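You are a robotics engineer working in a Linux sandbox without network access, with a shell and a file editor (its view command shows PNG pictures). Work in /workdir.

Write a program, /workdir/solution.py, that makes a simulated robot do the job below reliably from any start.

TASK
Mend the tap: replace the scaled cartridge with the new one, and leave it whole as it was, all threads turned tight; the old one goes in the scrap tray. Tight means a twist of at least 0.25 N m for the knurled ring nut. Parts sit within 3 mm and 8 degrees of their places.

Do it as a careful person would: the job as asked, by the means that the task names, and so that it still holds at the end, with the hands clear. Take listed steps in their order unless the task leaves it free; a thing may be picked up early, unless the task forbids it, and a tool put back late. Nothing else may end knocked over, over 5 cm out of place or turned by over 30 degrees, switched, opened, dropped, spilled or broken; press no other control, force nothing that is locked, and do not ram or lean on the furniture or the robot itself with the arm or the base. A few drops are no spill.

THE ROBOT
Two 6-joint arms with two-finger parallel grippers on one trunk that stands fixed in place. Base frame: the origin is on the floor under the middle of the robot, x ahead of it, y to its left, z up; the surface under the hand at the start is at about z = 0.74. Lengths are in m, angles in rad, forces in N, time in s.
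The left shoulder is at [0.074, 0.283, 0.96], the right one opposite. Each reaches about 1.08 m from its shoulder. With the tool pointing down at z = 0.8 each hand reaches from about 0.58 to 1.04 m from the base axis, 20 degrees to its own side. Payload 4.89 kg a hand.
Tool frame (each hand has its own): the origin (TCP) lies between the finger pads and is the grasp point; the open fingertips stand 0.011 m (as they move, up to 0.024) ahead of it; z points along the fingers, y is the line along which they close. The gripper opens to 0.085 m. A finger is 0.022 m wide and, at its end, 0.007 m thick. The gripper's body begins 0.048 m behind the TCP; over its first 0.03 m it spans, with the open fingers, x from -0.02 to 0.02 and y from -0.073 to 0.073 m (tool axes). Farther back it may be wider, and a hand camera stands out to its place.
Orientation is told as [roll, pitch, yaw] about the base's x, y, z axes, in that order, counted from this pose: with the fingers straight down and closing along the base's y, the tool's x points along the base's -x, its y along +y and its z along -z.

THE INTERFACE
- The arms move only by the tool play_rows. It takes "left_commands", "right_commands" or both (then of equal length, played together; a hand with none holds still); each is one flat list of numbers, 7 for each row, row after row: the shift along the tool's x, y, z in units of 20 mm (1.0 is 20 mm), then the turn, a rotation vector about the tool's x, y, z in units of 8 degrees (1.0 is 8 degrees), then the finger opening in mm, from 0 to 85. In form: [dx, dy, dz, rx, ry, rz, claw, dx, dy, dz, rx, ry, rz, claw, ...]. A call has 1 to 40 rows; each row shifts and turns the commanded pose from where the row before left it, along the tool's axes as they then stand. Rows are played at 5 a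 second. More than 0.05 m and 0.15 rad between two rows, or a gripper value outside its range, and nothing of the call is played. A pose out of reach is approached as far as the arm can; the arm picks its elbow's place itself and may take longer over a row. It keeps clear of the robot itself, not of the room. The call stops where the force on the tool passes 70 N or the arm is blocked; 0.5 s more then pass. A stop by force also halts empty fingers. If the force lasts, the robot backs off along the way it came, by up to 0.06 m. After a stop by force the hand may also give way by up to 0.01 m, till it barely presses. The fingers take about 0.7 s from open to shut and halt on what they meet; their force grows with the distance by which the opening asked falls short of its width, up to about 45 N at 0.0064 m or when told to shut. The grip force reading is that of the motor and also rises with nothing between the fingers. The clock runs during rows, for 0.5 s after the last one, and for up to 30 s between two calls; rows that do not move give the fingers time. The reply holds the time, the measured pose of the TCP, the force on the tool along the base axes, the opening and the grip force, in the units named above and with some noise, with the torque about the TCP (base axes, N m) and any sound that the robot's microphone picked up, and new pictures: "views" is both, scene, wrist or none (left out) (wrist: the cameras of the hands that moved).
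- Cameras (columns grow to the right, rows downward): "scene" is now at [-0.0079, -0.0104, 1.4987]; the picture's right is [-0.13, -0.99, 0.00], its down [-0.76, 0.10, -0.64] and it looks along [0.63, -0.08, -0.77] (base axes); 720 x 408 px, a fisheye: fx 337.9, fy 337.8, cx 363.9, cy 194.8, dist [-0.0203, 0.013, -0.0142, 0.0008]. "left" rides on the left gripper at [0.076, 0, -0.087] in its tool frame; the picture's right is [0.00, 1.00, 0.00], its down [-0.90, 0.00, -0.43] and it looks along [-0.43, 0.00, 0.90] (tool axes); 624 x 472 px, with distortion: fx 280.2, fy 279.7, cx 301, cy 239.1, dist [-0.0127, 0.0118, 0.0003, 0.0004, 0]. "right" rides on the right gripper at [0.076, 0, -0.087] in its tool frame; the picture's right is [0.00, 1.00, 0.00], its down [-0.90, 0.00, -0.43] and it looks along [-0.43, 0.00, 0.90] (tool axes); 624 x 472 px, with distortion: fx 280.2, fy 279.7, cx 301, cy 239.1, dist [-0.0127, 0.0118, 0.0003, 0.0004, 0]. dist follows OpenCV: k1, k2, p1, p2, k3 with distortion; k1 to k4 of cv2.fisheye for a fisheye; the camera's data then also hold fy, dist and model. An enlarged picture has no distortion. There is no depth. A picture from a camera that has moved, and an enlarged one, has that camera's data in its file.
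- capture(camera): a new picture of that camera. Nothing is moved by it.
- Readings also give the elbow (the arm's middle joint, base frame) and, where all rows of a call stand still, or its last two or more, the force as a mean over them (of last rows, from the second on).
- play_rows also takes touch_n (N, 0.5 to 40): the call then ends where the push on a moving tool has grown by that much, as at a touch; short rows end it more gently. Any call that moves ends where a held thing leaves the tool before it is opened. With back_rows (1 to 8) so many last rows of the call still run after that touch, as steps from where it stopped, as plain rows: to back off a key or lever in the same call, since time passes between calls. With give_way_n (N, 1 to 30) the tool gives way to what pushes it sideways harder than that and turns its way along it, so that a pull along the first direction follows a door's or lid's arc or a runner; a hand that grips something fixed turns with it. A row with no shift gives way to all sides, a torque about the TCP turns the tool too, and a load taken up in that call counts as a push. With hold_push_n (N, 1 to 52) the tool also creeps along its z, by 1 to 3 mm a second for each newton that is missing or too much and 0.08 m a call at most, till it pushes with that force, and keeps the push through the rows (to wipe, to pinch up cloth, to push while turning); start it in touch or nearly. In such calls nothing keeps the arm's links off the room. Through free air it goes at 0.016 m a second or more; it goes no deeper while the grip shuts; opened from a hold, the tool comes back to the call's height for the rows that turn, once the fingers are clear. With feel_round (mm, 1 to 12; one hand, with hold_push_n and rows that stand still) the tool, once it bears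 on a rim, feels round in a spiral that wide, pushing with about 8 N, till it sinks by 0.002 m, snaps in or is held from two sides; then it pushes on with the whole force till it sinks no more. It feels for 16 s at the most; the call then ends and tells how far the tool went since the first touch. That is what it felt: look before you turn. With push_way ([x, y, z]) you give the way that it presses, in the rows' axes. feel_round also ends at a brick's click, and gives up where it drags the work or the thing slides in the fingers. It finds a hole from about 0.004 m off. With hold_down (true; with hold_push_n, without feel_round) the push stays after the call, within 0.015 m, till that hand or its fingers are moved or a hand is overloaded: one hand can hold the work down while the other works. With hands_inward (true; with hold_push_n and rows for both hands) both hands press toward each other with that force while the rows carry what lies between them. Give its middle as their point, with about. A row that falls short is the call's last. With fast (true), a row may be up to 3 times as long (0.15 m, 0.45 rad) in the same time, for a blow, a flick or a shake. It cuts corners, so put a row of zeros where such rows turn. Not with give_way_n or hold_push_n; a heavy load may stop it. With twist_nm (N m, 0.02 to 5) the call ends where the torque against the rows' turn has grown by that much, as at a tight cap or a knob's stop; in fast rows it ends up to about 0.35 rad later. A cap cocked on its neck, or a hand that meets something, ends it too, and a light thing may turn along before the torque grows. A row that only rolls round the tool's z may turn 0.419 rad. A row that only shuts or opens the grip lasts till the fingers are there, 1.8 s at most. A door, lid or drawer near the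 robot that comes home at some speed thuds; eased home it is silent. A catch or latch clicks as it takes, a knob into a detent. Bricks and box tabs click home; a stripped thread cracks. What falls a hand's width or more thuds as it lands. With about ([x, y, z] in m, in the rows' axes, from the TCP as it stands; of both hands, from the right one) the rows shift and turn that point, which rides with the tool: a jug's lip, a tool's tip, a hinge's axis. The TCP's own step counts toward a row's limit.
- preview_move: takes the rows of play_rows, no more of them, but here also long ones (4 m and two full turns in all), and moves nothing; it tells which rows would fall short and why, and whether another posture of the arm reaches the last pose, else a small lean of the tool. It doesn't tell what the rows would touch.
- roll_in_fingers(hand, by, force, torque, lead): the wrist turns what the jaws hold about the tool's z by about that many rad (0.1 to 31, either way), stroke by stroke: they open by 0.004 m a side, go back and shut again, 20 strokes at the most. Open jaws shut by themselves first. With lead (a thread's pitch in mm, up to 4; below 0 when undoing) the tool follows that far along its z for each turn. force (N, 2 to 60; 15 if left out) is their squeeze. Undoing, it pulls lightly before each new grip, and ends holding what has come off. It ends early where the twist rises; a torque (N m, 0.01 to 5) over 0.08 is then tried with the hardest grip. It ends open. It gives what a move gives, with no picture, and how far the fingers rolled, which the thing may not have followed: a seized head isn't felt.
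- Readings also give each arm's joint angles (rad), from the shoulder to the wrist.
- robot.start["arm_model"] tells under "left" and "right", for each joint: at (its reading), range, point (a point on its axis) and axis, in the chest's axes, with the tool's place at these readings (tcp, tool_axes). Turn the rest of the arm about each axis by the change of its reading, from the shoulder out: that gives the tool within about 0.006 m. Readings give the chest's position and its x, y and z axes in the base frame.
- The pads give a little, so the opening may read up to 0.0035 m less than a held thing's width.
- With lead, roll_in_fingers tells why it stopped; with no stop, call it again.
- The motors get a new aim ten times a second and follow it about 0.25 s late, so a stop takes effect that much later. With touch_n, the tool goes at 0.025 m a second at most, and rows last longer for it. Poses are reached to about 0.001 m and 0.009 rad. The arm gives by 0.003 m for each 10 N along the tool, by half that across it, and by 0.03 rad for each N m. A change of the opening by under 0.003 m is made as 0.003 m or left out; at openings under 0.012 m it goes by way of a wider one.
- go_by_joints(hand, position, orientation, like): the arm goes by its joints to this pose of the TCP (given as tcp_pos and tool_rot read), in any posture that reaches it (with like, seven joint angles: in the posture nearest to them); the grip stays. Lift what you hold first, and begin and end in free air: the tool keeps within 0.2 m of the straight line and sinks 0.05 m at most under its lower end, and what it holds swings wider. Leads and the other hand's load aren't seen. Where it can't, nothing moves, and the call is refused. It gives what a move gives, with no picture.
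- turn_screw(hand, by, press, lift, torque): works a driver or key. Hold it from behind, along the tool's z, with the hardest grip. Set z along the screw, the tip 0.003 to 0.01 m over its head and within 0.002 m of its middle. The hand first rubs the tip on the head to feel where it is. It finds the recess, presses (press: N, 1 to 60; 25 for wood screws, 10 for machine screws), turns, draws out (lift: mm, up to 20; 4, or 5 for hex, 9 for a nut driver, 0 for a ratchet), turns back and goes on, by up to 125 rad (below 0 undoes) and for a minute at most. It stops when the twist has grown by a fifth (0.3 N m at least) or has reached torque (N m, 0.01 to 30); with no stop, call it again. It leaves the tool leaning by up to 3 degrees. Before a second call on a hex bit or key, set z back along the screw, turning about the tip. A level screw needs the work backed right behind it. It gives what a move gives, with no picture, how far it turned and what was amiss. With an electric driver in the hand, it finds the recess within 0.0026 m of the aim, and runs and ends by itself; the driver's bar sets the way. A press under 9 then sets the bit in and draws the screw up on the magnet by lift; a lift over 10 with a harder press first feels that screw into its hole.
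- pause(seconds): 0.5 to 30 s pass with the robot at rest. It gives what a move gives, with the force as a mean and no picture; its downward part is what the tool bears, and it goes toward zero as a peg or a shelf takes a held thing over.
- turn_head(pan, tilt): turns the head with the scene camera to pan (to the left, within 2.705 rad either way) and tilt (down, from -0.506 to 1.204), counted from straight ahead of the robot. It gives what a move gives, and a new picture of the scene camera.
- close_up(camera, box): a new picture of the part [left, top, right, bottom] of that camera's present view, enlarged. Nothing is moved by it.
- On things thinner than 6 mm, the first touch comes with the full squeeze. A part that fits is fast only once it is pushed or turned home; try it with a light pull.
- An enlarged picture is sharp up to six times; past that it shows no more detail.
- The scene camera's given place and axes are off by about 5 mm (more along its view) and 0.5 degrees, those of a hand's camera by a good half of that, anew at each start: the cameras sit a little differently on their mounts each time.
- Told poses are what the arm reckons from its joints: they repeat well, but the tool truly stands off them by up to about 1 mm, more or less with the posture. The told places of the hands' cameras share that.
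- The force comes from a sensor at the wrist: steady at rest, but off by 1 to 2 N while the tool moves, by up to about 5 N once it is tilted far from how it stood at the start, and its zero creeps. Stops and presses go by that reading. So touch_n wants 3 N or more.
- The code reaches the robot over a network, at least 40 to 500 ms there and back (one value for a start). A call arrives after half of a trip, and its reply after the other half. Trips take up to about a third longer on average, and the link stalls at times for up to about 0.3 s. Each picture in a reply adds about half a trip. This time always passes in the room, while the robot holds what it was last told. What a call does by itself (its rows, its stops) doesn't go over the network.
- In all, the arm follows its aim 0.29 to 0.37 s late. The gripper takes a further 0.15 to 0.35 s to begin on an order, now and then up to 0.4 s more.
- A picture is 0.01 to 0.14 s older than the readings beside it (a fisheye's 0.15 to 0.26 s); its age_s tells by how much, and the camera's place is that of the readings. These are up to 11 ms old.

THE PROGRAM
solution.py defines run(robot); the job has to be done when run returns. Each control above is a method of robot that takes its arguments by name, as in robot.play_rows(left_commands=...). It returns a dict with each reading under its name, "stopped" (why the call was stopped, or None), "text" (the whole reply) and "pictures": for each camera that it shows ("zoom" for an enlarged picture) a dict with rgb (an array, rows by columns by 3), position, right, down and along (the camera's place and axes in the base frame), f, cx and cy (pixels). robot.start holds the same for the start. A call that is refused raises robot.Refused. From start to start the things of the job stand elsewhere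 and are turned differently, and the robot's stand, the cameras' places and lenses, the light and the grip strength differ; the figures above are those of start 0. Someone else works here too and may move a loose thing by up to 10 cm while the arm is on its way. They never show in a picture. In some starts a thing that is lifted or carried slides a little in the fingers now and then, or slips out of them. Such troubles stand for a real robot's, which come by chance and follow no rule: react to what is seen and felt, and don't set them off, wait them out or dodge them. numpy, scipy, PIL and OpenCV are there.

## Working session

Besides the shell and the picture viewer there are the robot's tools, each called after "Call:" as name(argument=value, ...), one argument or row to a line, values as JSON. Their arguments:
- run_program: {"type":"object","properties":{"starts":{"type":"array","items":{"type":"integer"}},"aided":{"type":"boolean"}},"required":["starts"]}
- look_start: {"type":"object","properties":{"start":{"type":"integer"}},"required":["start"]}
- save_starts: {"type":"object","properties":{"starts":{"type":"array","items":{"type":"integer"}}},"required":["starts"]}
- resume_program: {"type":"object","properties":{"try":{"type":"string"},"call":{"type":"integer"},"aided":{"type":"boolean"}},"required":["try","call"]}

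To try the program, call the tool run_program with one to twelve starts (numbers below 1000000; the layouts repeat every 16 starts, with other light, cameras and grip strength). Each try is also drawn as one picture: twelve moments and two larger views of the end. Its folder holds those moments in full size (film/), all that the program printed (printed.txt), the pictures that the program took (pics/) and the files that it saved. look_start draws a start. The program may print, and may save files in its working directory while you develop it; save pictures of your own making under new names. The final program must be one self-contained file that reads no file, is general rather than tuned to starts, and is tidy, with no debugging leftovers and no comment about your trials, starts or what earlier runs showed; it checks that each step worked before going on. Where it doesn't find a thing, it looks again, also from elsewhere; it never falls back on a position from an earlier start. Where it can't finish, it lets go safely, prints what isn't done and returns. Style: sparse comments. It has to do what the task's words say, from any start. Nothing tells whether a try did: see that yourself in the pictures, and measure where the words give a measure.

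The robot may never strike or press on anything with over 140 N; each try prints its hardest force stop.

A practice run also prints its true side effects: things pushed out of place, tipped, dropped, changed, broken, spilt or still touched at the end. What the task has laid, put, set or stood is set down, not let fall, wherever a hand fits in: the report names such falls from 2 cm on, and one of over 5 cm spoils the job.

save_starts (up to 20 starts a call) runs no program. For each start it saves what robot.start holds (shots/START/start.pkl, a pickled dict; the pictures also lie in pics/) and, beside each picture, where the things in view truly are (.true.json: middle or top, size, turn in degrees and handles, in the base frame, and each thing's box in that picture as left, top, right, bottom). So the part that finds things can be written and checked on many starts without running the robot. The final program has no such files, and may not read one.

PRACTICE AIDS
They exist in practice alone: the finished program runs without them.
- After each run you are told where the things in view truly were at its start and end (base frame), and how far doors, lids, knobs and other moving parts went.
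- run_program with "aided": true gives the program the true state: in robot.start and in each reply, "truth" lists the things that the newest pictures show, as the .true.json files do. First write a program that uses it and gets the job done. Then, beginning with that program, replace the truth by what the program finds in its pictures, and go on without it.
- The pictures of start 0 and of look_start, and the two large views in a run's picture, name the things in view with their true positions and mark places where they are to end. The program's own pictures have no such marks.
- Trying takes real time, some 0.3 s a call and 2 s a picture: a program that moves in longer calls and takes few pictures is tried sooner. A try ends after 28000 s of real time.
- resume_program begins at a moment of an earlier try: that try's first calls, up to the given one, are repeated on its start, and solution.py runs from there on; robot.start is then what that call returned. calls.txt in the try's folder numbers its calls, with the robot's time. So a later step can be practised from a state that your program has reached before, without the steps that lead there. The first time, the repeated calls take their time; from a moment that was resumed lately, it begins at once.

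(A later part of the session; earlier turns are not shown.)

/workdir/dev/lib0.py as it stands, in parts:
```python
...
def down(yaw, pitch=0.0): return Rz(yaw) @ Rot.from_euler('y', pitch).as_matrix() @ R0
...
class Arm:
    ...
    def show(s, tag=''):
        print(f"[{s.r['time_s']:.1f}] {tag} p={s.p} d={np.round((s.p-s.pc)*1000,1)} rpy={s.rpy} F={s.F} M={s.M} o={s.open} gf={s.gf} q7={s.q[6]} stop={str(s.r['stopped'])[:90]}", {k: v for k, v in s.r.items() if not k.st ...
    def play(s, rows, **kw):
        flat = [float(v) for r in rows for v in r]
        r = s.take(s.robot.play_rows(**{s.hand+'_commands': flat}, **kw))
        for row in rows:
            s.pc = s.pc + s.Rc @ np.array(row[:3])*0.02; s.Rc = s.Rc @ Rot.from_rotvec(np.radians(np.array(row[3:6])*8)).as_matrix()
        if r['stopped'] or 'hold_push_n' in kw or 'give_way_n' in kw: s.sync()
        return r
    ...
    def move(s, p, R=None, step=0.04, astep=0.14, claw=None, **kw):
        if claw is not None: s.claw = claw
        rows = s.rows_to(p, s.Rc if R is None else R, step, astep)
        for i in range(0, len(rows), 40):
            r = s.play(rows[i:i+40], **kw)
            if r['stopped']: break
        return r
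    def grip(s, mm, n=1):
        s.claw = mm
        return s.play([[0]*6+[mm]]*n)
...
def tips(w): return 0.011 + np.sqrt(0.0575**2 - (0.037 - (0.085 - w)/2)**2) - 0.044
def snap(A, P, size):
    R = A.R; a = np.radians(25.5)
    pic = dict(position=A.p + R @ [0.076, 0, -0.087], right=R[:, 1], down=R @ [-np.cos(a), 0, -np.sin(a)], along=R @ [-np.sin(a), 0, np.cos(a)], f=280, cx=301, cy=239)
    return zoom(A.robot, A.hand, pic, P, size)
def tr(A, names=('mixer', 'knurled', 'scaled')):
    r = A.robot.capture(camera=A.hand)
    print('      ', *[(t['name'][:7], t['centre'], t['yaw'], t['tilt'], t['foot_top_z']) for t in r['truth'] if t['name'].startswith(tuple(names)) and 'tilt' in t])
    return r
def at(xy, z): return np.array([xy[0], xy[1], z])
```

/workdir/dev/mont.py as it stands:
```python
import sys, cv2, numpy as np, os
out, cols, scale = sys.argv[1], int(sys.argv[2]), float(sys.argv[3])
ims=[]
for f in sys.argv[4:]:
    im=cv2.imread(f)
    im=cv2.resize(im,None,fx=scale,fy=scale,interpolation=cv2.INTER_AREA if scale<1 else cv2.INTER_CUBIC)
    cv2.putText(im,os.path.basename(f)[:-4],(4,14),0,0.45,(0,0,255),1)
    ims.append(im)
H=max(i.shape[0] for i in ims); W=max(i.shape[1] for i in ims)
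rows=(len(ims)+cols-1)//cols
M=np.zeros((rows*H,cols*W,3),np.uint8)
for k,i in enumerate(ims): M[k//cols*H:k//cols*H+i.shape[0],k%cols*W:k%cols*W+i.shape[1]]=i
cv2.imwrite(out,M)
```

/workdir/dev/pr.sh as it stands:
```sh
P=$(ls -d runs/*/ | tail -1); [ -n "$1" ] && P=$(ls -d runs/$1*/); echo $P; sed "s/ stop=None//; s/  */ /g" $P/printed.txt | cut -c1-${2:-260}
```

Call:
resume_program(
  try="008_start0",
  call=110,
  aided=true,
)

```text
start 0: the program ran to its end; ended at 266 s after 51 calls; force stops 0; side effects: none; picture: runs/009_start0/film.png
truly, at the start (base frame, m): mixer tap middle [0.794, 0.075, 0.802], turned 116.0 degrees; new cartridge middle [0.794, 0.323, 0.776], turned 74.0 degrees; chrome dome middle [0.773, 0.065, 0.871], turned 116.0 degrees; tap lever middle [0.802, 0.079, 0.906], turned 116.0 degrees; tap scrap top [0.671, -0.234, 0.744], turned 95.0 degrees; small teal t-shirt middle [0.497, -0.121, 0.777], its own corners (two of the hem, then the upper outer ends) [[0.427, -0.122, 0.742], [0.481, -0.123, 0.741], [0.524, -0.216, 0.741], [0.437, -0.04, 0.745]], the middle of its top edge [0.588, -0.128, 0.741], 20% lying open; leaflet middle [0.511, 0.208, 0.873], turned 92.0 degrees; scrap tray middle [0.671, -0.234, 0.754], turned 95.0 degrees; white spares dish middle [0.793, 0.323, 0.746], turned 74.0 degrees
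truly, at the end (base frame, m): mixer tap middle [0.793, 0.074, 0.802], turned 115.0 degrees; new cartridge middle [0.794, 0.323, 0.776], turned 74.0 degrees; knurled ring nut middle [0.86, 0.21, 0.752], turned -141.0 degrees; chrome dome middle [0.929, 0.38, 0.759], turned 116.0 degrees; tap lever middle [0.961, 0.266, 0.756], turned 116.0 degrees; scaled cartridge middle [0.742, -0.08, 0.772], turned 115.0 degrees; tap scrap top [0.671, -0.234, 0.744], turned 95.0 degrees; white spares dish middle [0.793, 0.323, 0.746], turned 74.0 degrees; small teal t-shirt middle [0.497, -0.121, 0.777], its own corners (two of the hem, then the upper outer ends) [[0.427, -0.122, 0.742], [0.481, -0.123, 0.741], [0.524, -0.216, 0.741], [0.437, -0.04, 0.745]], the middle of its top edge [0.588, -0.128, 0.741], 20% lying open; leaflet middle [0.513, 0.208, 0.873], turned 91.0 degrees; scrap tray middle [0.671, -0.234, 0.754], turned 95.0 degrees
=[ 0.2 -0.1  0.6] rpy=[-0.003 -0.002  0.438] F=[-1.  -0.8 -0.2] M=[ 0.12 -0.14 -0.01] o=0.0349 gf=44.5 q7=0.731 stop=None 
[244.0] pull p=[0.7724 0.0643 0.9085] d=[0.4 0.2 0.3] rpy=[-0.003 -0.002  0.438] F=[-0.3 -1.1 -0.5] M=[ 0.17 -0.03 -0.02] o=0.0349 gf=44.9 q7=0.733 stop=None 
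[245.1] pull p=[0.7724 0.0639 0.9107] d=[ 0.4 -0.2  0.5] rpy=[-0.003 -0.002  0.438] F=[-0.8 -0.4 -0.3] M=[ 0.08 -0.12 -0.01] o=0.0349 gf=44.7 q7=0.733 stop=None 
[246.2] pull p=[0.7723 0.0642 0.9124] d=[0.3 0.1 0.2] rpy=[-0.002 -0.002  0.438] F=[-1.  -0.9 -0.5] M=[ 0.14 -0.15  0.  ] o=0.0349 gf=44.2 q7=0.733 stop=None 
[247.3] pull p=[0.7721 0.064  0.915 ] d=[ 0.1 -0.1  0.8] rpy=[-0.002 -0.002  0.438] F=[-0.9 -0.3  0. ] M=[ 0.06 -0.12 -0.01] o=0.0349 gf=44.2 q7=0.733 stop=None 
[248.5] pull p=[0.7722 0.0639 0.9169] d=[ 0.2 -0.2  0.7] rpy=[-0.002 -0.002  0.438] F=[-0.5 -0.3  0. ] M=[ 0.05 -0.07 -0.02] o=0.0349 gf=44.5 q7=0.733 stop=None 
[249.6] pull p=[0.7721 0.0641 0.919 ] d=[0.1 0.  0.8] rpy=[-0.003 -0.002  0.438] F=[-0.3  0.1 -0.3] M=[-0.02 -0.03 -0.01] o=0.0349 gf=44.4 q7=0.733 stop=None 
[250.7] pull p=[0.7724 0.0639 0.9209] d=[ 0.4 -0.2  0.7] rpy=[-0.003 -0.002  0.438] F=[-0.7  0.2  0. ] M=[-0.03 -0.1  -0.02] o=0.0349 gf=44.3 q7=0.733 stop=None 
[251.8] pull p=[0.7723 0.0639 0.9225] d=[ 0.3 -0.2  0.3] rpy=[-0.003 -0.002  0.438] F=[-0.6 -0.2 -0.1] M=[ 0.02 -0.08 -0.01] o=0.0349 gf=44.2 q7=0.733 stop=None 
       ('mixer t', [0.793, 0.074, 0.802], 115.0, 0, [0.74, 0.865]) ('knurled', [0.86, 0.21, 0.752], -141.0, 0, [0.74, 0.765]) ('scaled ', [0.774, 0.065, 0.904], 115.0, 0, [0.872, 0.936])
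[257.2]  p=[ 0.7401 -0.0803  0.8018] d=[ 0.1 -0.3  1.6] rpy=[-0.003 -0.003  0.438] F=[-1.1 -0.4  1.1] M=[ 0.06 -0.16  0.01] o=0.0349 gf=44.6 q7=0.913 stop=None 
[259.4] down p=[ 0.74   -0.0807  0.7908] d=[0. 0. 0.] rpy=[-0.002 -0.002  0.438] F=[-0.5 -0.5  1.6] M=[ 0.07 -0.09  0.02] o=0.0349 gf=44.6 q7=0.913 stop=stopped in row 8 (left hand): the force on the tool changed by as much as was asked; the c 
[261.0]  p=[ 0.74   -0.0807  0.7908] d=[0. 0. 0.] rpy=[-0.002 -0.002  0.438] F=[-0.6 -0.2  0.9] M=[ 0.03 -0.08  0.01] o=0.0706 gf=0.1 q7=0.913 stop=None 
[262.1]  p=[ 0.74   -0.0794  0.8494] d=[ 0.   0.6 -0.6] rpy=[0.001 0.004 0.438] F=[-0.9 -0.7  0.1] M=[ 0.1  -0.13 -0.02] o=0.0706 gf=0.1 q7=0.911 stop=None 
       ('mixer t', [0.793, 0.074, 0.802], 115.0, 0, [0.74, 0.865]) ('knurled', [0.86, 0.21, 0.752], -141.0, 0, [0.74, 0.765]) ('scaled ', [0.742, -0.08, 0.772], 115.0, 0, [0.74, 0.804])
```

```bash
cd /workdir; sh dev/pr.sh | head -18; P=$(ls -d runs/*/ | tail -1); tail -1 $P/calls.txt; python3 dev/mont.py tmp/m.png 3 0.9 $(ls $P/pics/*zoom.png | tail -9)
```

```text
runs/009_start0/
[211.1] p=[0.8602 0.2094 0.7739] d=[ 0.2 -0.6 -1.1] rpy=[0.003 0.003 0.43 ] F=[-0.4 0.2 0.3] M=[-0.02 -0.06 0.03] o=0.05 gf=44.6 q7=0.524 
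[213.1] down p=[0.8601 0.2097 0.7652] d=[0. 0. 0.] rpy=[0.003 0.003 0.43 ] F=[0. 0.5 1.6] M=[-0.06 -0.03 0.02] o=0.05 gf=44.0 q7=0.524 stop=stopped in row 8 (left hand): the force on the tool changed by as much as was asked; the c 
[214.7] p=[0.8601 0.2097 0.7652] d=[0. 0. 0.] rpy=[0.003 0.003 0.43 ] F=[0.2 0.4 1. ] M=[-0.06 0.03 0.01] o=0.0698 gf=0.0 q7=0.524 
[215.8] p=[0.8598 0.21 0.8397] d=[-0.2 0. -0.3] rpy=[-0.006 0.004 0.438] F=[-0.2 -0.5 0. ] M=[ 0.07 -0.03 -0.01] o=0.0698 gf=0.1 q7=0.529 
 ('mixer t', [0.793, 0.074, 0.802], 115.0, 0, [0.74, 0.865]) ('knurled', [0.86, 0.21, 0.752], -141.0, 0, [0.74, 0.765])
[224.6] p=[0.7378 0.1364 0.9261] d=[-0.5 0.2 0.9] rpy=[ 0.007 -0.908 -1.14 ] F=[2.4 0.4 3.1] M=[ 0.28 0.39 -0.21] o=0.0698 gf=0.1 q7=-0.972 
[233.8] cart p=[0.7718 0.0644 0.8908] d=[-0.2 0.3 0.6] rpy=[-0.003 -0.002 0.438] F=[-0.5 -0.3 1.5] M=[ 0.04 -0.18 0.02] o=0.0349 gf=44.5 q7=0.733 
[235.0] pull p=[0.7718 0.0644 0.8908] d=[-0.2 0.3 -1.4] rpy=[-0.002 -0.002 0.438] F=[-0.9 -0.3 -3. ] M=[ 0.05 -0.12 0.03] o=0.0349 gf=44.0 q7=0.733 
[236.2] pull p=[0.772 0.0641 0.8918] d=[-0. 0. -2.4] rpy=[-0.002 -0.002 0.438] F=[-1.2 -0.5 -7. ] M=[ 0.1 -0.1 0.01] o=0.0349 gf=43.8 q7=0.731 
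[237.3] pull p=[0.772 0.0641 0.8945] d=[-0. 0. -1.7] rpy=[-0.002 -0.002 0.438] F=[-1.3 -0.6 -7.3] M=[ 0.08 -0.1 0.01] o=0.0349 gf=44.6 q7=0.731 
[238.4] pull p=[0.7719 0.0643 0.8955] d=[-0.1 0.2 -2.7] rpy=[-0.002 -0.002 0.438] F=[-1.4 -0.1 -7.7] M=[ 0.03 -0.13 0. ] o=0.0349 gf=44.5 q7=0.731 
[239.5] pull p=[0.7725 0.0641 0.8996] d=[ 0.5 0. -0.6] rpy=[-0.003 -0.002 0.438] F=[-0.5 -0.4 -4.2] M=[ 0.03 -0.08 0. ] o=0.0349 gf=44.9 q7=0.731 
[240.7] pull p=[0.7723 0.0641 0.9031] d=[0.3 0. 0.9] rpy=[-0.003 -0.002 0.438] F=[-0.6 0.5 0.3] M=[-0.06 -0.07 -0.01] o=0.0349 gf=44.5 q7=0.731 
[241.8] pull p=[0.7723 0.0643 0.9049] d=[0.3 0.2 0.7] rpy=[-0.003 -0.002 0.438] F=[-0.5 -0.1 0.5] M=[ 0.03 -0.05 -0.02] o=0.0349 gf=44.5 q7=0.731 
[242.9] pull p=[0.7722 0.064 0.9068] d=[ 0.2 -0.1 0.6] rpy=[-0.003 -0.002 0.438] F=[-1. -0.8 -0.2] M=[ 0.12 -0.14 -0.01] o=0.0349 gf=44.5 q7=0.731 
[244.0] pull p=[0.7724 0.0643 0.9085] d=[0.4 0.2 0.3] rpy=[-0.003 -0.002 0.438] F=[-0.3 -1.1 -0.5] M=[ 0.17 -0.03 -0.02] o=0.0349 gf=44.9 q7=0.733 
[245.1] pull p=[0.7724 0.0639 0.9107] d=[ 0.4 -0.2 0.5] rpy=[-0.003 -0.002 0.438] F=[-0.8 -0.4 -0.3] M=[ 0.08 -0.12 -0.01] o=0.0349 gf=44.7 q7=0.733 
161 266.3 s close_up
```

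View /workdir/tmp/m.png

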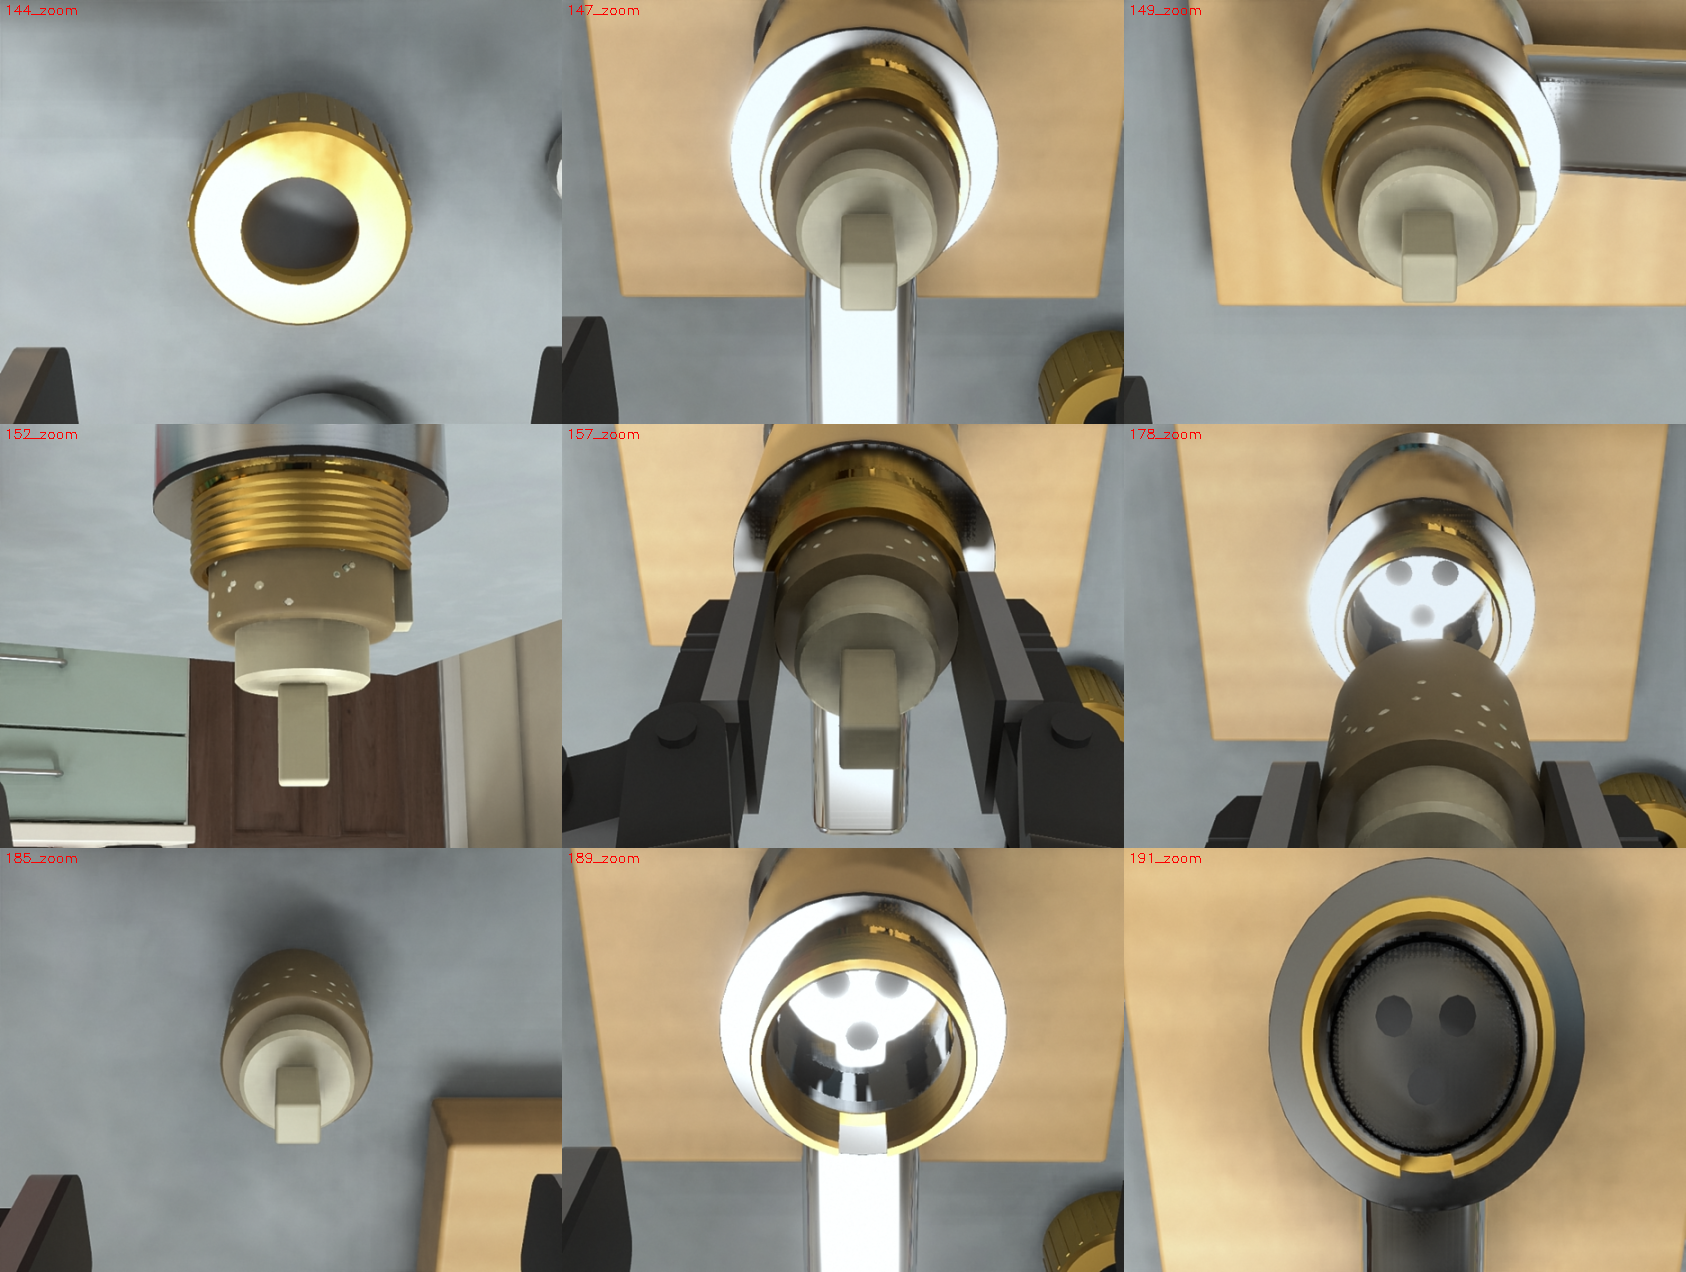

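```bash
cd /workdir; 
cat dev/lib0.py > solution.py; cat >> solution.py <<'EOF'
def creep(L, n, fmax, step=0.002):
    for i in range(n):
        L.play([[0, 0, step/0.04, 0, 0, 0, L.claw]]*2); L.show('push')
        if L.F[2] > fmax: break
def run(robot):
    L = Arm(robot, 'left')
    ax = np.array([0.772, 0.0641]); yaw = np.radians(25); D = down(yaw)
    N = ('mixer', 'knurled', 'new', 'chrome', 'tap l')
    c = [0.7925, 0.3234]
    L.move(at(c, 0.92), down(np.radians(-16)))
    z = 0.744 + 0.028 + tips(0.035)
    L.move(at(c, z+0.03), claw=55); L.move(at(c, z), step=0.01); L.grip(0); L.show('new'); snap(L, at(c, 0.785), 0.08)
    L.move(at(c, 0.94), step=0.02); L.move(at(ax, 0.94), D); L.move(at(ax, z+0.096+0.03), D, step=0.005); L.show()
    L.move(at(ax, z+0.096+0.014), D, step=0.002, touch_n=4); L.show()
    creep(L, 14, 22); tr(L, N)
    L.move(L.p, L.Rc); L.grip(70); L.show(); L.move(at(ax, 0.95), D); tr(L, N)
    P = [0.8601, 0.2097]
    L.move(at(P, 0.95)); L.move(at(P, 0.79)); L.move(at(P, 0.7645), step=0.01); L.grip(0); L.show('nut')
    L.move(at(P, 0.95), step=0.02); L.move(at(ax, 0.95), down(2.5)); L.move(at(ax, 0.915), step=0.01); L.show()
    L.move(at(ax, 0.88), step=0.002, touch_n=4); L.show(); tr(L, N)
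    creep(L, 3, 4, 0.001)
    for k in range(5):
        for i in range(6):
            r = L.play([[0, 0, 0.002*24/360/0.02, 0, 0, 2.99, 0]]*2, twist_nm=0.4); L.show('screw')
            if r['stopped'] or abs(L.M[2]) > 0.3: break
        tr(L, N)
        if r['stopped'] or abs(L.M[2]) > 0.3: break
        L.grip(60); L.play([[0, 0, 0, 0, 0, -2.99, 60]]*12); L.grip(0); L.show('regrip')
    snap(L, at(ax, 0.875), 0.08)
EOF
```

```text
(no output)
```

Call:
resume_program(
  try="009_start0",
  call=161,
  aided=true,
)

```text
start 0: the program ran to its end; ended at 372 s after 77 calls; force stops 0; side effects: tap nut is still touched; picture: runs/010_start0/film.png
truly, at the start (base frame, m): mixer tap middle [0.794, 0.075, 0.802], turned 116.0 degrees; new cartridge middle [0.794, 0.323, 0.776], turned 74.0 degrees; chrome dome middle [0.773, 0.065, 0.871], turned 116.0 degrees; tap lever middle [0.802, 0.079, 0.906], turned 116.0 degrees; tap scrap top [0.671, -0.234, 0.744], turned 95.0 degrees; small teal t-shirt middle [0.497, -0.121, 0.777], its own corners (two of the hem, then the upper outer ends) [[0.427, -0.122, 0.742], [0.481, -0.123, 0.741], [0.524, -0.216, 0.741], [0.437, -0.04, 0.745]], the middle of its top edge [0.588, -0.128, 0.741], 20% lying open; leaflet middle [0.511, 0.208, 0.873], turned 92.0 degrees; scrap tray middle [0.671, -0.234, 0.754], turned 95.0 degrees; white spares dish middle [0.793, 0.323, 0.746], turned 74.0 degrees
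truly, at the end (base frame, m): mixer tap middle [0.793, 0.073, 0.802], turned 113.0 degrees; new cartridge middle [0.774, 0.064, 0.872], turned 113.0 degrees; knurled ring nut middle [0.772, 0.064, 0.867], turned -63.0 degrees; chrome dome middle [0.929, 0.38, 0.759], turned 116.0 degrees; tap lever middle [0.961, 0.266, 0.756], turned 116.0 degrees; scaled cartridge middle [0.742, -0.08, 0.772], turned 115.0 degrees; tap scrap top [0.671, -0.234, 0.744], turned 95.0 degrees; white spares dish middle [0.793, 0.323, 0.746], turned 74.0 degrees; leaflet middle [0.513, 0.208, 0.873], turned 91.0 degrees; small teal t-shirt middle [0.497, -0.121, 0.777], its own corners (two of the hem, then the upper outer ends) [[0.427, -0.122, 0.742], [0.481, -0.123, 0.741], [0.524, -0.216, 0.741], [0.437, -0.04, 0.745]], the middle of its top edge [0.588, -0.128, 0.741], 20% lying open; scrap tray middle [0.671, -0.234, 0.754], turned 95.0 degrees
.0497 gf=44.3 q7=1.124 stop=None 
[354.9] screw p=[0.7714 0.064  0.8824] d=[ 0.1 -0.2  1.7] rpy=[ 0.002  0.003 -0.004] F=[-3.   1.1  1.8] M=[-0.01  0.26  0.04] o=0.0497 gf=43.8 q7=0.291 stop=None 
[356.0] screw p=[0.7714 0.064  0.8821] d=[ 0.1 -0.2  1.7] rpy=[ 0.     0.002 -0.845] F=[-3.2  0.2  1.8] M=[-0.25  0.55  0.04] o=0.0497 gf=44.2 q7=-0.55 stop=None 
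[357.1] screw p=[0.7715 0.0641 0.8819] d=[ 0.2 -0.1  1.7] rpy=[ 0.     0.    -1.679] F=[-1.7  0.   1.7] M=[0.08 0.22 0.04] o=0.0497 gf=44.1 q7=-1.384 stop=None 
[358.3] screw p=[0.7716 0.064  0.8816] d=[ 0.3 -0.2  1.7] rpy=[ 0.001  0.    -2.507] F=[-1.2  0.7  2.8] M=[0.01 0.27 0.04] o=0.0497 gf=43.8 q7=-2.211 stop=None 
       ('mixer t', [0.793, 0.074, 0.802], 115.0, 0, [0.74, 0.865]) ('new car', [0.774, 0.065, 0.872], 115.0, 1, [0.84, 0.904]) ('knurled', [0.772, 0.064, 0.869], -163.0, 0, [0.856, 0.881]) ('chrome ', [0.929, 0.38, 0.759], 116.0, 0, [0.74, 0.777]) ('tap lev', [0.961, 0.266, 0.756], 116.0, 0, [0.74, 0.772])
[364.8] regrip p=[0.7717 0.0638 0.8825] d=[ 0.4 -0.4  2.6] rpy=[0.    0.007 2.497] F=[-0.5 -0.6  1.7] M=[-0.39  0.2  -0.04] o=0.0493 gf=44.2 q7=2.793 stop=None 
[365.9] screw p=[0.7715 0.0637 0.8822] d=[ 0.2 -0.5  2.6] rpy=[0.    0.005 1.668] F=[-0.3 -0.3  1.8] M=[ 0.08 -0.24  0.04] o=0.0493 gf=44.3 q7=1.962 stop=None 
[367.0] screw p=[0.7713 0.0637 0.8819] d=[-0.  -0.5  2.5] rpy=[0.    0.002 0.824] F=[-4.2  0.6  3.1] M=[0.1  0.27 0.04] o=0.0493 gf=44.0 q7=1.119 stop=None 
[368.1] screw p=[0.7712 0.0639 0.8817] d=[-0.1 -0.3  2.6] rpy=[ 0.     0.002 -0.007] F=[-3.7  0.4  2.8] M=[0.15 0.25 0.04] o=0.0493 gf=44.4 q7=0.286 stop=None 
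[369.4] screw p=[0.7715 0.0641 0.8814] d=[ 0.2 -0.1  2.6] rpy=[-0.002 -0.001 -0.844] F=[-5.2 -0.6  1.4] M=[ 0.5  -0.33  0.  ] o=0.0493 gf=43.4 q7=-0.552 stop=None 
[370.5] screw p=[0.7718 0.0642 0.8811] d=[0.5 0.  2.5] rpy=[-0.002 -0.003 -1.675] F=[-3.3 -0.7  1.5] M=[0.19 0.1  0.07] o=0.0493 gf=43.6 q7=-1.382 stop=None 
[371.6] screw p=[0.7719 0.064  0.8802] d=[0. 0. 0.] rpy=[-0.002 -0.002 -2.079] F=[-1.4  1.2  1.8] M=[ 0.1   0.11 -0.93] o=0.0493 gf=43.9 q7=-1.784 stop=stopped in row 2 (left hand): the torque grew by the amount asked; the commanded pose is n 
       ('mixer t', [0.793, 0.073, 0.802], 113.0, 0, [0.74, 0.865]) ('new car', [0.774, 0.064, 0.872], 113.0, 0, [0.84, 0.904]) ('knurled', [0.772, 0.064, 0.867], -63.0, 0, [0.855, 0.88]) ('chrome ', [0.929, 0.38, 0.759], 116.0, 0, [0.74, 0.777]) ('tap lev', [0.961, 0.266, 0.756], 116.0, 0, [0.74, 0.772])
```

```bash
cd /workdir; sh dev/pr.sh | sed 's/gf=[0-9.]* q7=[-0-9.]*//'; P=$(ls -d runs/*/ | tail -1); tail -1 $P/calls.txt
```

```text
runs/010_start0/
[273.2] new p=[0.7924 0.323 0.7943] d=[-0.1 -0.4 -0.9] rpy=[ 0.002 -0.006 -0.276] F=[-0.6 -0.1 2.2] M=[-0.04 -0.05 0.02] o=0.0349  
[281.1] p=[0.7714 0.064 0.9216] d=[-0.6 -0.1 0.4] rpy=[-0.007 0. 0.433] F=[-0.6 0.7 0.9] M=[-0.09 -0.08 0. ] o=0.0349  
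[283.6] p=[0.7719 0.0642 0.9053] d=[-0.1 0.1 0.1] rpy=[-0.007 0. 0.433] F=[ 0.8 -0.6 0.9] M=[0.1 0.12 0. ] o=0.0349  
[284.8] push p=[0.7719 0.064 0.9032] d=[-0.1 -0.1 -0. ] rpy=[-0.007 0. 0.433] F=[ 0.1 -0.1 0.5] M=[0.01 0.03 0.01] o=0.0349  
[285.9] push p=[0.7717 0.0641 0.9012] d=[-0.3 0. -0. ] rpy=[-0.007 0. 0.433] F=[-0.1 0.2 0.3] M=[-0.02 0.01 0.01] o=0.0349  
[287.0] push p=[0.7718 0.0641 0.8998] d=[-0.2 0. 0.6] rpy=[-0.007 0. 0.433] F=[0.2 0.1 3.6] M=[0.03 0.08 0. ] o=0.0349  
[288.1] push p=[0.7718 0.0641 0.8994] d=[-0.2 0. 2.2] rpy=[-0.009 -0.002 0.433] F=[-0.3 0.2 6.8] M=[0.05 0.09 0.01] o=0.0349  
[289.2] push p=[0.7718 0.0642 0.8981] d=[-0.2 0.1 2.9] rpy=[-0.009 -0.002 0.433] F=[0.2 0.6 6.6] M=[0.02 0.09 0.01] o=0.0349  
[290.4] push p=[0.7719 0.0641 0.896 ] d=[-0.1 0. 2.8] rpy=[-0.009 -0.002 0.433] F=[0.6 0. 6.6] M=[0.08 0.14 0.01] o=0.0349  
[291.5] push p=[0.7719 0.0641 0.8955] d=[-0.1 0. 4.3] rpy=[-0.009 -0.002 0.433] F=[-0.4 0.2 10.2] M=[0.09 0.13 0.01] o=0.0349  
[292.6] push p=[0.7722 0.0642 0.8941] d=[0.2 0.1 4.9] rpy=[-0.009 -0.002 0.433] F=[-1.1 0.5 11.5] M=[ 0.06 -0.01 0.01] o=0.0349  
[293.7] push p=[0.7721 0.0642 0.8916] d=[0.1 0.1 4.4] rpy=[-0.009 -0.002 0.433] F=[-0.2 0.8 12.1] M=[0.01 0.11 0.01] o=0.0349  
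[294.8] push p=[0.7721 0.0644 0.8905] d=[0.1 0.3 5.3] rpy=[-0.009 -0.002 0.433] F=[-0.9 0.9 12.2] M=[-0.02 0.02 0.01] o=0.0349  
[296.0] push p=[0.772 0.0643 0.8904] d=[0. 0.2 7.2] rpy=[-0.007 -0.004 0.433] F=[-1.7 1.2 16.3] M=[0.05 0.07 0.02] o=0.0349  
[297.1] push p=[0.772 0.0642 0.8904] d=[0. 0.1 9.2] rpy=[-0.005 -0.003 0.433] F=[-2.2 1. 20.3] M=[0.16 0.12 0.02] o=0.0349  
[298.2] push p=[0.772 0.0641 0.8904] d=[ 0. 0. 11.2] rpy=[-0.003 -0.005 0.433] F=[-3.1 1.6 23.8] M=[0.17 0.13 0.02] o=0.0349  
 ('mixer t', [0.793, 0.074, 0.802], 115.0, 0, [0.74, 0.865]) ('new car', [0.774, 0.065, 0.872], 115.0, 0, [0.84, 0.904]) ('knurled', [0.86, 0.21, 0.752], -141.0, 0, [0.74, 0.765]) ('chrome ', [0.929, 0.38, 0.759], 116.0, 0, [0.74, 0.777]) ('tap lev', [0.961, 0
[300.8] p=[0.772 0.0643 0.8904] d=[0. 0.2 0. ] rpy=[-0.003 0.001 0.433] F=[-0.1 -0.3 1.8] M=[0.06 0. 0.02] o=0.0706  
 ('mixer t', [0.793, 0.074, 0.802], 115.0, 0, [0.74, 0.865]) ('new car', [0.774, 0.065, 0.872], 115.0, 1, [0.84, 0.904]) ('knurled', [0.86, 0.21, 0.752], -141.0, 0, [0.74, 0.765]) ('chrome ', [0.929, 0.38, 0.759], 116.0, 0, [0.74, 0.777]) ('tap lev', [0.961, 0
[308.7] nut p=[0.8607 0.2094 0.7645] d=[ 0.6 -0.3 0. ] rpy=[-0.002 0.003 0.433] F=[ 0.6 -0.3 1.9] M=[0.05 0.08 0.01] o=0.05  
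[316.7] p=[0.7719 0.0641 0.9152] d=[-0.1 0. 0.2] rpy=[0. 0.006 2.498] F=[0.1 0.1 1.1] M=[-0.02 0.03 0.01] o=0.05  
[320.7] p=[0.7713 0.0642 0.8877] d=[0. 0. 0.] rpy=[0. 0.006 2.498] F=[-2.4 1.4 0.4] M=[ 0.08 0.25 -0.02] o=0.05  stop=stopped in row 17 (left hand): the force on the tool changed by as much as was asked; the 
 ('mixer t', [0.793, 0.074, 0.802], 115.0, 0, [0.74, 0.865]) ('new car', [0.774, 0.065, 0.872], 115.0, 1, [0.84, 0.904]) ('knurled', [0.772, 0.064, 0.877], -23.0, 0, [0.865, 0.89]) ('chrome ', [0.929, 0.38, 0.759], 116.0, 0, [0.74, 0.777]) ('tap lev', [0.961, 
[321.9] push p=[0.7718 0.0643 0.8889] d=[0.5 0.1 2.2] rpy=[0.001 0.002 2.497] F=[-3.3 0.6 3. ] M=[0.11 0.2 0. ] o=0.05  
[323.0] push p=[0.7714 0.0641 0.8865] d=[ 0.1 -0.1 0.8] rpy=[0.001 0.004 2.497] F=[-2.8 0.7 0.4] M=[0.03 0.04 0.01] o=0.05  
[324.2] push p=[0.7714 0.0641 0.8862] d=[ 0.1 -0.1 1.5] rpy=[0.001 0.004 2.497] F=[-3.6 0.8 1.1] M=[0.03 0.04 0.01] o=0.05  
[325.3] screw p=[0.7716 0.0646 0.8853] d=[0.3 0.4 0.9] rpy=[0.002 0.004 1.667] F=[-2.6 1.4 -0.7] M=[-0.01 0.14 0.04] o=0.05  
[326.4] screw p=[0.7721 0.0641 0.8851] d=[ 0.8 -0.1 0.9] rpy=[0.002 0.004 0.829] F=[ 0. -0.7 -0.7] M=[0.07 0.19 0.03] o=0.05  
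[327.5] screw p=[0.7722 0.0639 0.8847] d=[ 0.9 -0.3 0.8] rpy=[0.002 0. 0. ] F=[ 0.8 -1.8 -0.8] M=[0.14 0.16 0.04] o=0.05  
[328.7] screw p=[0.7719 0.0634 0.8845] d=[ 0.6 -0.8 0.9] rpy=[ 0. -0.002 -0.846] F=[ 0. -3. -1.3] M=[0.01 0.02 0.04] o=0.05  
[329.9] screw p=[0.7715 0.0633 0.8841] d=[ 0.2 -0.9 0.7] rpy=[-0.002 -0.002 -1.676] F=[-0.4 -3.3 -1.7] M=[0.07 0.03 0.04] o=0.05  
[331.0] screw p=[0.7711 0.0635 0.8838] d=[-0.2 -0.7 0.7] rpy=[ 0. -0.004 -2.512] F=[-2.7 -1.7 -1.1] M=[-0.01 0.25 0.05] o=0.05  
 ('mixer t', [0.793, 0.074, 0.802], 115.0, 0, [0.74, 0.865]) ('new car', [0.774, 0.065, 0.872], 115.0, 1, [0.84, 0.904]) ('knurled', [0.772, 0.064, 0.872], 50.0, 0, [0.859, 0.885]) ('chrome ', [0.929, 0.38, 0.759], 116.0, 0, [0.74, 0.777]) ('tap lev', [0.961, 
[338.1] regrip p=[0.7718 0.0636 0.8845] d=[ 0.5 -0.6 1.4] rpy=[0.002 0.003 2.498] F=[ 0.3 -0.2 1.3] M=[ 0.03 0.03 -0.03] o=0.049  
[339.2] screw p=[0.7715 0.0635 0.8845] d=[ 0.2 -0.7 1.7] rpy=[0.002 0.007 1.668] F=[ 0.8 -0.7 1.6] M=[0.08 0.26 0.04] o=0.049  
[340.4] screw p=[0.7714 0.0635 0.8842] d=[ 0.1 -0.7 1.6] rpy=[0.002 0.002 0.825] F=[-2.9 -0.1 1.6] M=[0.17 0.22 0.05] o=0.049  
[341.5] screw p=[0.7712 0.0637 0.884 ] d=[-0.1 -0.5 1.7] rpy=[ 0.002 0. -0.005] F=[-3.7 -0.1 1.9] M=[0.14 0.07 0.06] o=0.049  
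[342.6] screw p=[0.7714 0.0642 0.8834] d=[0.1 0. 1.4] rpy=[ 0. 0. -0.841] F=[-3.4 0.3 1.2] M=[0.05 0.03 0.04] o=0.049  
[343.7] screw p=[0.7716 0.0643 0.8831] d=[0.3 0.1 1.3] rpy=[ 0. 0. -1.676] F=[-3.9 0.8 1.7] M=[-0.06 -0.04 0.04] o=0.049  
[344.8] screw p=[0.7718 0.0642 0.8829] d=[0.5 0. 1.4] rpy=[ 0.002 -0.002 -2.508] F=[-0.5 -0.5 1.2] M=[ 0.02 -0.01 0.05] o=0.049  
 ('mixer t', [0.793, 0.074, 0.802], 115.0, 0, [0.74, 0.865]) ('new car', [0.774, 0.065, 0.872], 115.0, 1, [0.84, 0.904]) ('knurled', [0.772, 0.064, 0.87], 124.0, 0, [0.858, 0.883]) ('chrome ', [0.929, 0.38, 0.759], 116.0, 0, [0.74, 0.777]) ('tap lev', [0.961, 
[351.6] regrip p=[0.7717 0.0639 0.8832] d=[ 0.4 -0.3 1.7] rpy=[0. 0.002 2.499] F=[0.1 0. 1.2] M=[0.01 0.02 0. ] o=0.0497  
[352.7] screw p=[0.7716 0.0639 0.8829] d=[ 0.3 -0.3 1.7] rpy=[0.002 0.002 1.665] F=[ 0. -0.7 2.6] M=[0.15 0.25 0.04] o=0.0497  
[353.8] screw p=[0.7714 0.0639 0.8827] d=[ 0.1 -0.3 1.7] rpy=[0.002 0.003 0.829] F=[-2.6 0.7 1.5] M=[0.05 0.27 0.06] o=0.0497  
[354.9] screw p=[0.7714 0.064 0.8824] d=[ 0.1 -0.2 1.7] rpy=[ 0.002 0.003 -0.004] F=[-3. 1.1 1.8] M=[-0.01 0.26 0.04] o=0.0497  
[356.0] screw p=[0.7714 0.064 0.8821] d=[ 0.1 -0.2 1.7] rpy=[ 0. 0.002 -0.845] F=[-3.2 0.2 1.8] M=[-0.25 0.55 0.04] o=0.0497  
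[357.1] screw p=[0.7715 0.0641 0.8819] d=[ 0.2 -0.1 1.7] rpy=[ 0. 0. -1.679] F=[-1.7 0. 1.7] M=[0.08 0.22 0.04] o=0.0497  
[358.3] screw p=[0.7716 0.064 0.8816] d=[ 0.3 -0.2 1.7] rpy=[ 0.001 0. -2.507] F=[-1.2 0.7 2.8] M=[0.01 0.27 0.04] o=0.0497  
 ('mixer t', [0.793, 0.074, 0.802], 115.0, 0, [0.74, 0.865]) ('new car', [0.774, 0.065, 0.872], 115.0, 1, [0.84, 0.904]) ('knurled', [0.772, 0.064, 0.869], -163.0, 0, [0.856, 0.881]) ('chrome ', [0.929, 0.38, 0.759], 116.0, 0, [0.74, 0.777]) ('tap lev', [0.961
[364.8] regrip p=[0.7717 0.0638 0.8825] d=[ 0.4 -0.4 2.6] rpy=[0. 0.007 2.497] F=[-0.5 -0.6 1.7] M=[-0.39 0.2 -0.04] o=0.0493  
[365.9] screw p=[0.7715 0.0637 0.8822] d=[ 0.2 -0.5 2.6] rpy=[0. 0.005 1.668] F=[-0.3 -0.3 1.8] M=[ 0.08 -0.24 0.04] o=0.0493  
[367.0] screw p=[0.7713 0.0637 0.8819] d=[-0. -0.5 2.5] rpy=[0. 0.002 0.824] F=[-4.2 0.6 3.1] M=[0.1 0.27 0.04] o=0.0493  
[368.1] screw p=[0.7712 0.0639 0.8817] d=[-0.1 -0.3 2.6] rpy=[ 0. 0.002 -0.007] F=[-3.7 0.4 2.8] M=[0.15 0.25 0.04] o=0.0493  
[369.4] screw p=[0.7715 0.0641 0.8814] d=[ 0.2 -0.1 2.6] rpy=[-0.002 -0.001 -0.844] F=[-5.2 -0.6 1.4] M=[ 0.5 -0.33 0. ] o=0.0493  
[370.5] screw p=[0.7718 0.0642 0.8811] d=[0.5 0. 2.5] rpy=[-0.002 -0.003 -1.675] F=[-3.3 -0.7 1.5] M=[0.19 0.1 0.07] o=0.0493  
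[371.6] screw p=[0.7719 0.064 0.8802] d=[0. 0. 0.] rpy=[-0.002 -0.002 -2.079] F=[-1.4 1.2 1.8] M=[ 0.1 0.11 -0.93] o=0.0493  stop=stopped in row 2 (left hand): the torque grew by the amount asked; the commanded pose is n 
 ('mixer t', [0.793, 0.073, 0.802], 113.0, 0, [0.74, 0.865]) ('new car', [0.774, 0.064, 0.872], 113.0, 0, [0.84, 0.904]) ('knurled', [0.772, 0.064, 0.867], -63.0, 0, [0.855, 0.88]) ('chrome ', [0.929, 0.38, 0.759], 116.0, 0, [0.74, 0.777]) ('tap lev', [0.961, 
238 371.8 s close_up
```

```bash
cd /workdir; cat >> dev/lib0.py <<'EOF'
def creep(L, n, fmax, step=0.002):
    for i in range(n):
        L.play([[0, 0, step/0.04, 0, 0, 0, L.claw]]*2); L.show('push')
        if L.F[2] > fmax: break
EOF
cat dev/lib0.py > solution.py; cat >> solution.py <<'EOF'
def run(robot):
    L = Arm(robot, 'left')
    ax = np.array([0.772, 0.064]); yaw = np.radians(23); D = down(yaw)
    N = ('mixer', 'chrome', 'tap l')
    L.grip(75); L.show(); L.move(at(ax, 0.95)); 
    P = [0.9293, 0.3803]
    L.move(at(P, 0.90), D); L.move(at(P, 0.80)); L.move(at(P, 0.7654), step=0.01); L.grip(0); L.show('dome')
    L.move(at(P, 0.88), step=0.02); L.move(at([0.85, 0.2], 0.94));  L.move(at(ax, 0.94)); L.move(at(ax, 0.912), step=0.01); L.show()
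    L.move(at(ax, 0.875), step=0.002, touch_n=4); L.show(); tr(L, N)
    creep(L, 10, 35); tr(L, N)
    L.move(L.p, L.Rc); L.grip(75); L.show(); L.move(at(ax, 0.94), D); tr(L, N)
    P = [0.933, 0.2516]
    L.move(at(P, 0.88), down(0.457)); L.move(at(P, 0.80)); L.move(at(P, 0.7626), step=0.01); L.grip(0); L.show('lever')
    L.move(at(P, 0.85), step=0.02); L.move(at([0.83, 0.16], 0.945));  L.move(at(ax, 0.945), D); L.move(at(ax, 0.933), step=0.005); L.show()
    L.move(at(ax, 0.91), step=0.002, touch_n=4); L.show(); tr(L, N)
    creep(L, 12, 45); tr(L, N)
    L.move(L.p, L.Rc); L.grip(75); L.show(); L.move(at(ax, 0.96), D); tr(L, N)
EOF
```

```text
(no output)
```

Call:
resume_program(
  try="010_start0",
  call=238,
  aided=true,
)

```text
start 0: the program ran to its end; ended at 440 s after 54 calls; force stops 0; side effects: none; picture: runs/011_start0/film.png
truly, at the start (base frame, m): mixer tap middle [0.794, 0.075, 0.802], turned 116.0 degrees; new cartridge middle [0.794, 0.323, 0.776], turned 74.0 degrees; chrome dome middle [0.773, 0.065, 0.871], turned 116.0 degrees; tap lever middle [0.802, 0.079, 0.906], turned 116.0 degrees; tap scrap top [0.671, -0.234, 0.744], turned 95.0 degrees; small teal t-shirt middle [0.497, -0.121, 0.777], its own corners (two of the hem, then the upper outer ends) [[0.427, -0.122, 0.742], [0.481, -0.123, 0.741], [0.524, -0.216, 0.741], [0.437, -0.04, 0.745]], the middle of its top edge [0.588, -0.128, 0.741], 20% lying open; leaflet middle [0.511, 0.208, 0.873], turned 92.0 degrees; scrap tray middle [0.671, -0.234, 0.754], turned 95.0 degrees; white spares dish middle [0.793, 0.323, 0.746], turned 74.0 degrees
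truly, at the end (base frame, m): mixer tap middle [0.793, 0.073, 0.802], turned 114.0 degrees; new cartridge middle [0.774, 0.064, 0.872], turned 113.0 degrees; knurled ring nut middle [0.772, 0.064, 0.867], turned -62.0 degrees; chrome dome middle [0.787, 0.07, 0.888], turned 113.0 degrees; tap lever middle [0.799, 0.075, 0.934], turned 113.0 degrees; scaled cartridge middle [0.742, -0.08, 0.772], turned 115.0 degrees; tap scrap top [0.671, -0.234, 0.744], turned 95.0 degrees; small teal t-shirt middle [0.497, -0.121, 0.777], its own corners (two of the hem, then the upper outer ends) [[0.427, -0.122, 0.742], [0.481, -0.123, 0.741], [0.524, -0.216, 0.741], [0.437, -0.04, 0.745]], the middle of its top edge [0.588, -0.128, 0.741], 20% lying open; leaflet middle [0.513, 0.208, 0.873], turned 91.0 degrees; white spares dish middle [0.793, 0.323, 0.746], turned 74.0 degrees; scrap tray middle [0.671, -0.234, 0.754], turned 95.0 degrees
ev', [0.8, 0.077, 0.931], 113.0, 0, [0.915, 0.947])
[424.1] push p=[0.7715 0.0648 0.9375] d=[-0.   0.1  2. ] rpy=[ 0.    -0.005  0.405] F=[ 0.3 -0.1  5.8] M=[0.08 0.06 0.02] o=0.0475 gf=44.2 q7=0.7 stop=None 
[425.3] push p=[0.7714 0.0647 0.9374] d=[-0.1 -0.   3.9] rpy=[-0.002 -0.007  0.405] F=[-0.7 -0.1  9.3] M=[0.1  0.02 0.01] o=0.0475 gf=44.3 q7=0.7 stop=None 
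[426.4] push p=[0.7714 0.0645 0.9372] d=[-0.1 -0.2  5.7] rpy=[-0.002 -0.009  0.405] F=[-1.5  0.1 12.8] M=[0.13 0.01 0.03] o=0.0475 gf=44.3 q7=0.702 stop=None 
[427.5] push p=[0.7715 0.0643 0.9372] d=[-0.  -0.4  7.7] rpy=[ 0.    -0.008  0.407] F=[-4.7  0.5 16.9] M=[0.18 0.05 0.05] o=0.0475 gf=44.6 q7=0.702 stop=None 
[428.6] push p=[0.7715 0.0641 0.9372] d=[-0.  -0.6  9.7] rpy=[-0.002 -0.014  0.406] F=[-3.4  0.5 19.8] M=[ 0.2  -0.02  0.04] o=0.0475 gf=44.6 q7=0.703 stop=None 
[429.7] push p=[0.7713 0.0641 0.9369] d=[-0.2 -0.6 11.4] rpy=[-0.003 -0.012  0.405] F=[-6.1 -0.7 22.1] M=[0.16 0.05 0.03] o=0.0475 gf=44.7 q7=0.702 stop=None 
[430.9] push p=[0.7702 0.0634 0.9355] d=[-1.3 -1.3 12. ] rpy=[-0.003 -0.01   0.405] F=[-9.7 -1.3 24.4] M=[0.21 0.01 0.05] o=0.0475 gf=45.0 q7=0.702 stop=None 
[432.0] push p=[0.7703 0.0632 0.9354] d=[-1.2 -1.5 13.9] rpy=[-0.004 -0.012  0.407] F=[-8.6 -0.9 27.4] M=[0.24 0.   0.05] o=0.0475 gf=44.1 q7=0.703 stop=None 
[433.1] push p=[0.7703 0.063  0.9352] d=[-1.2 -1.7 15.7] rpy=[-0.007 -0.012  0.405] F=[-9.2 -2.8 28.9] M=[ 0.2  -0.01  0.05] o=0.0475 gf=44.8 q7=0.702 stop=None 
[434.2] push p=[0.7703 0.0628 0.9347] d=[-1.3 -1.9 17.2] rpy=[-0.009 -0.012  0.405] F=[-9.9 -2.6 32.7] M=[0.15 0.03 0.05] o=0.0475 gf=44.7 q7=0.702 stop=None 
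[435.3] push p=[0.7704 0.0627 0.9347] d=[-1.2 -2.  19.2] rpy=[-0.007 -0.012  0.405] F=[-10.3  -1.8  36.5] M=[0.2  0.08 0.07] o=0.0475 gf=45.0 q7=0.703 stop=None 
[436.4] push p=[0.7704 0.0626 0.9344] d=[-1.2 -2.1 20.9] rpy=[-0.007 -0.012  0.405] F=[-10.7  -1.6  39.7] M=[0.2  0.15 0.06] o=0.0475 gf=44.6 q7=0.702 stop=None 
       ('mixer t', [0.793, 0.073, 0.802], 114.0, 0, [0.74, 0.865]) ('chrome ', [0.787, 0.07, 0.887], 113.0, 40, [0.855, 0.919]) ('tap lev', [0.799, 0.075, 0.934], 113.0, 10, [0.908, 0.959])
[438.8]  p=[0.7709 0.0625 0.934 ] d=[ 0.5 -0.1 -0.4] rpy=[-0.002 -0.004  0.406] F=[ 0.6 -0.7  1.1] M=[0.09 0.09 0.02] o=0.0752 gf=0.0 q7=0.703 stop=None 
       ('mixer t', [0.793, 0.073, 0.802], 114.0, 0, [0.74, 0.865]) ('chrome ', [0.787, 0.07, 0.888], 113.0, 40, [0.856, 0.92]) ('tap lev', [0.799, 0.075, 0.934], 113.0, 9, [0.909, 0.959])
```

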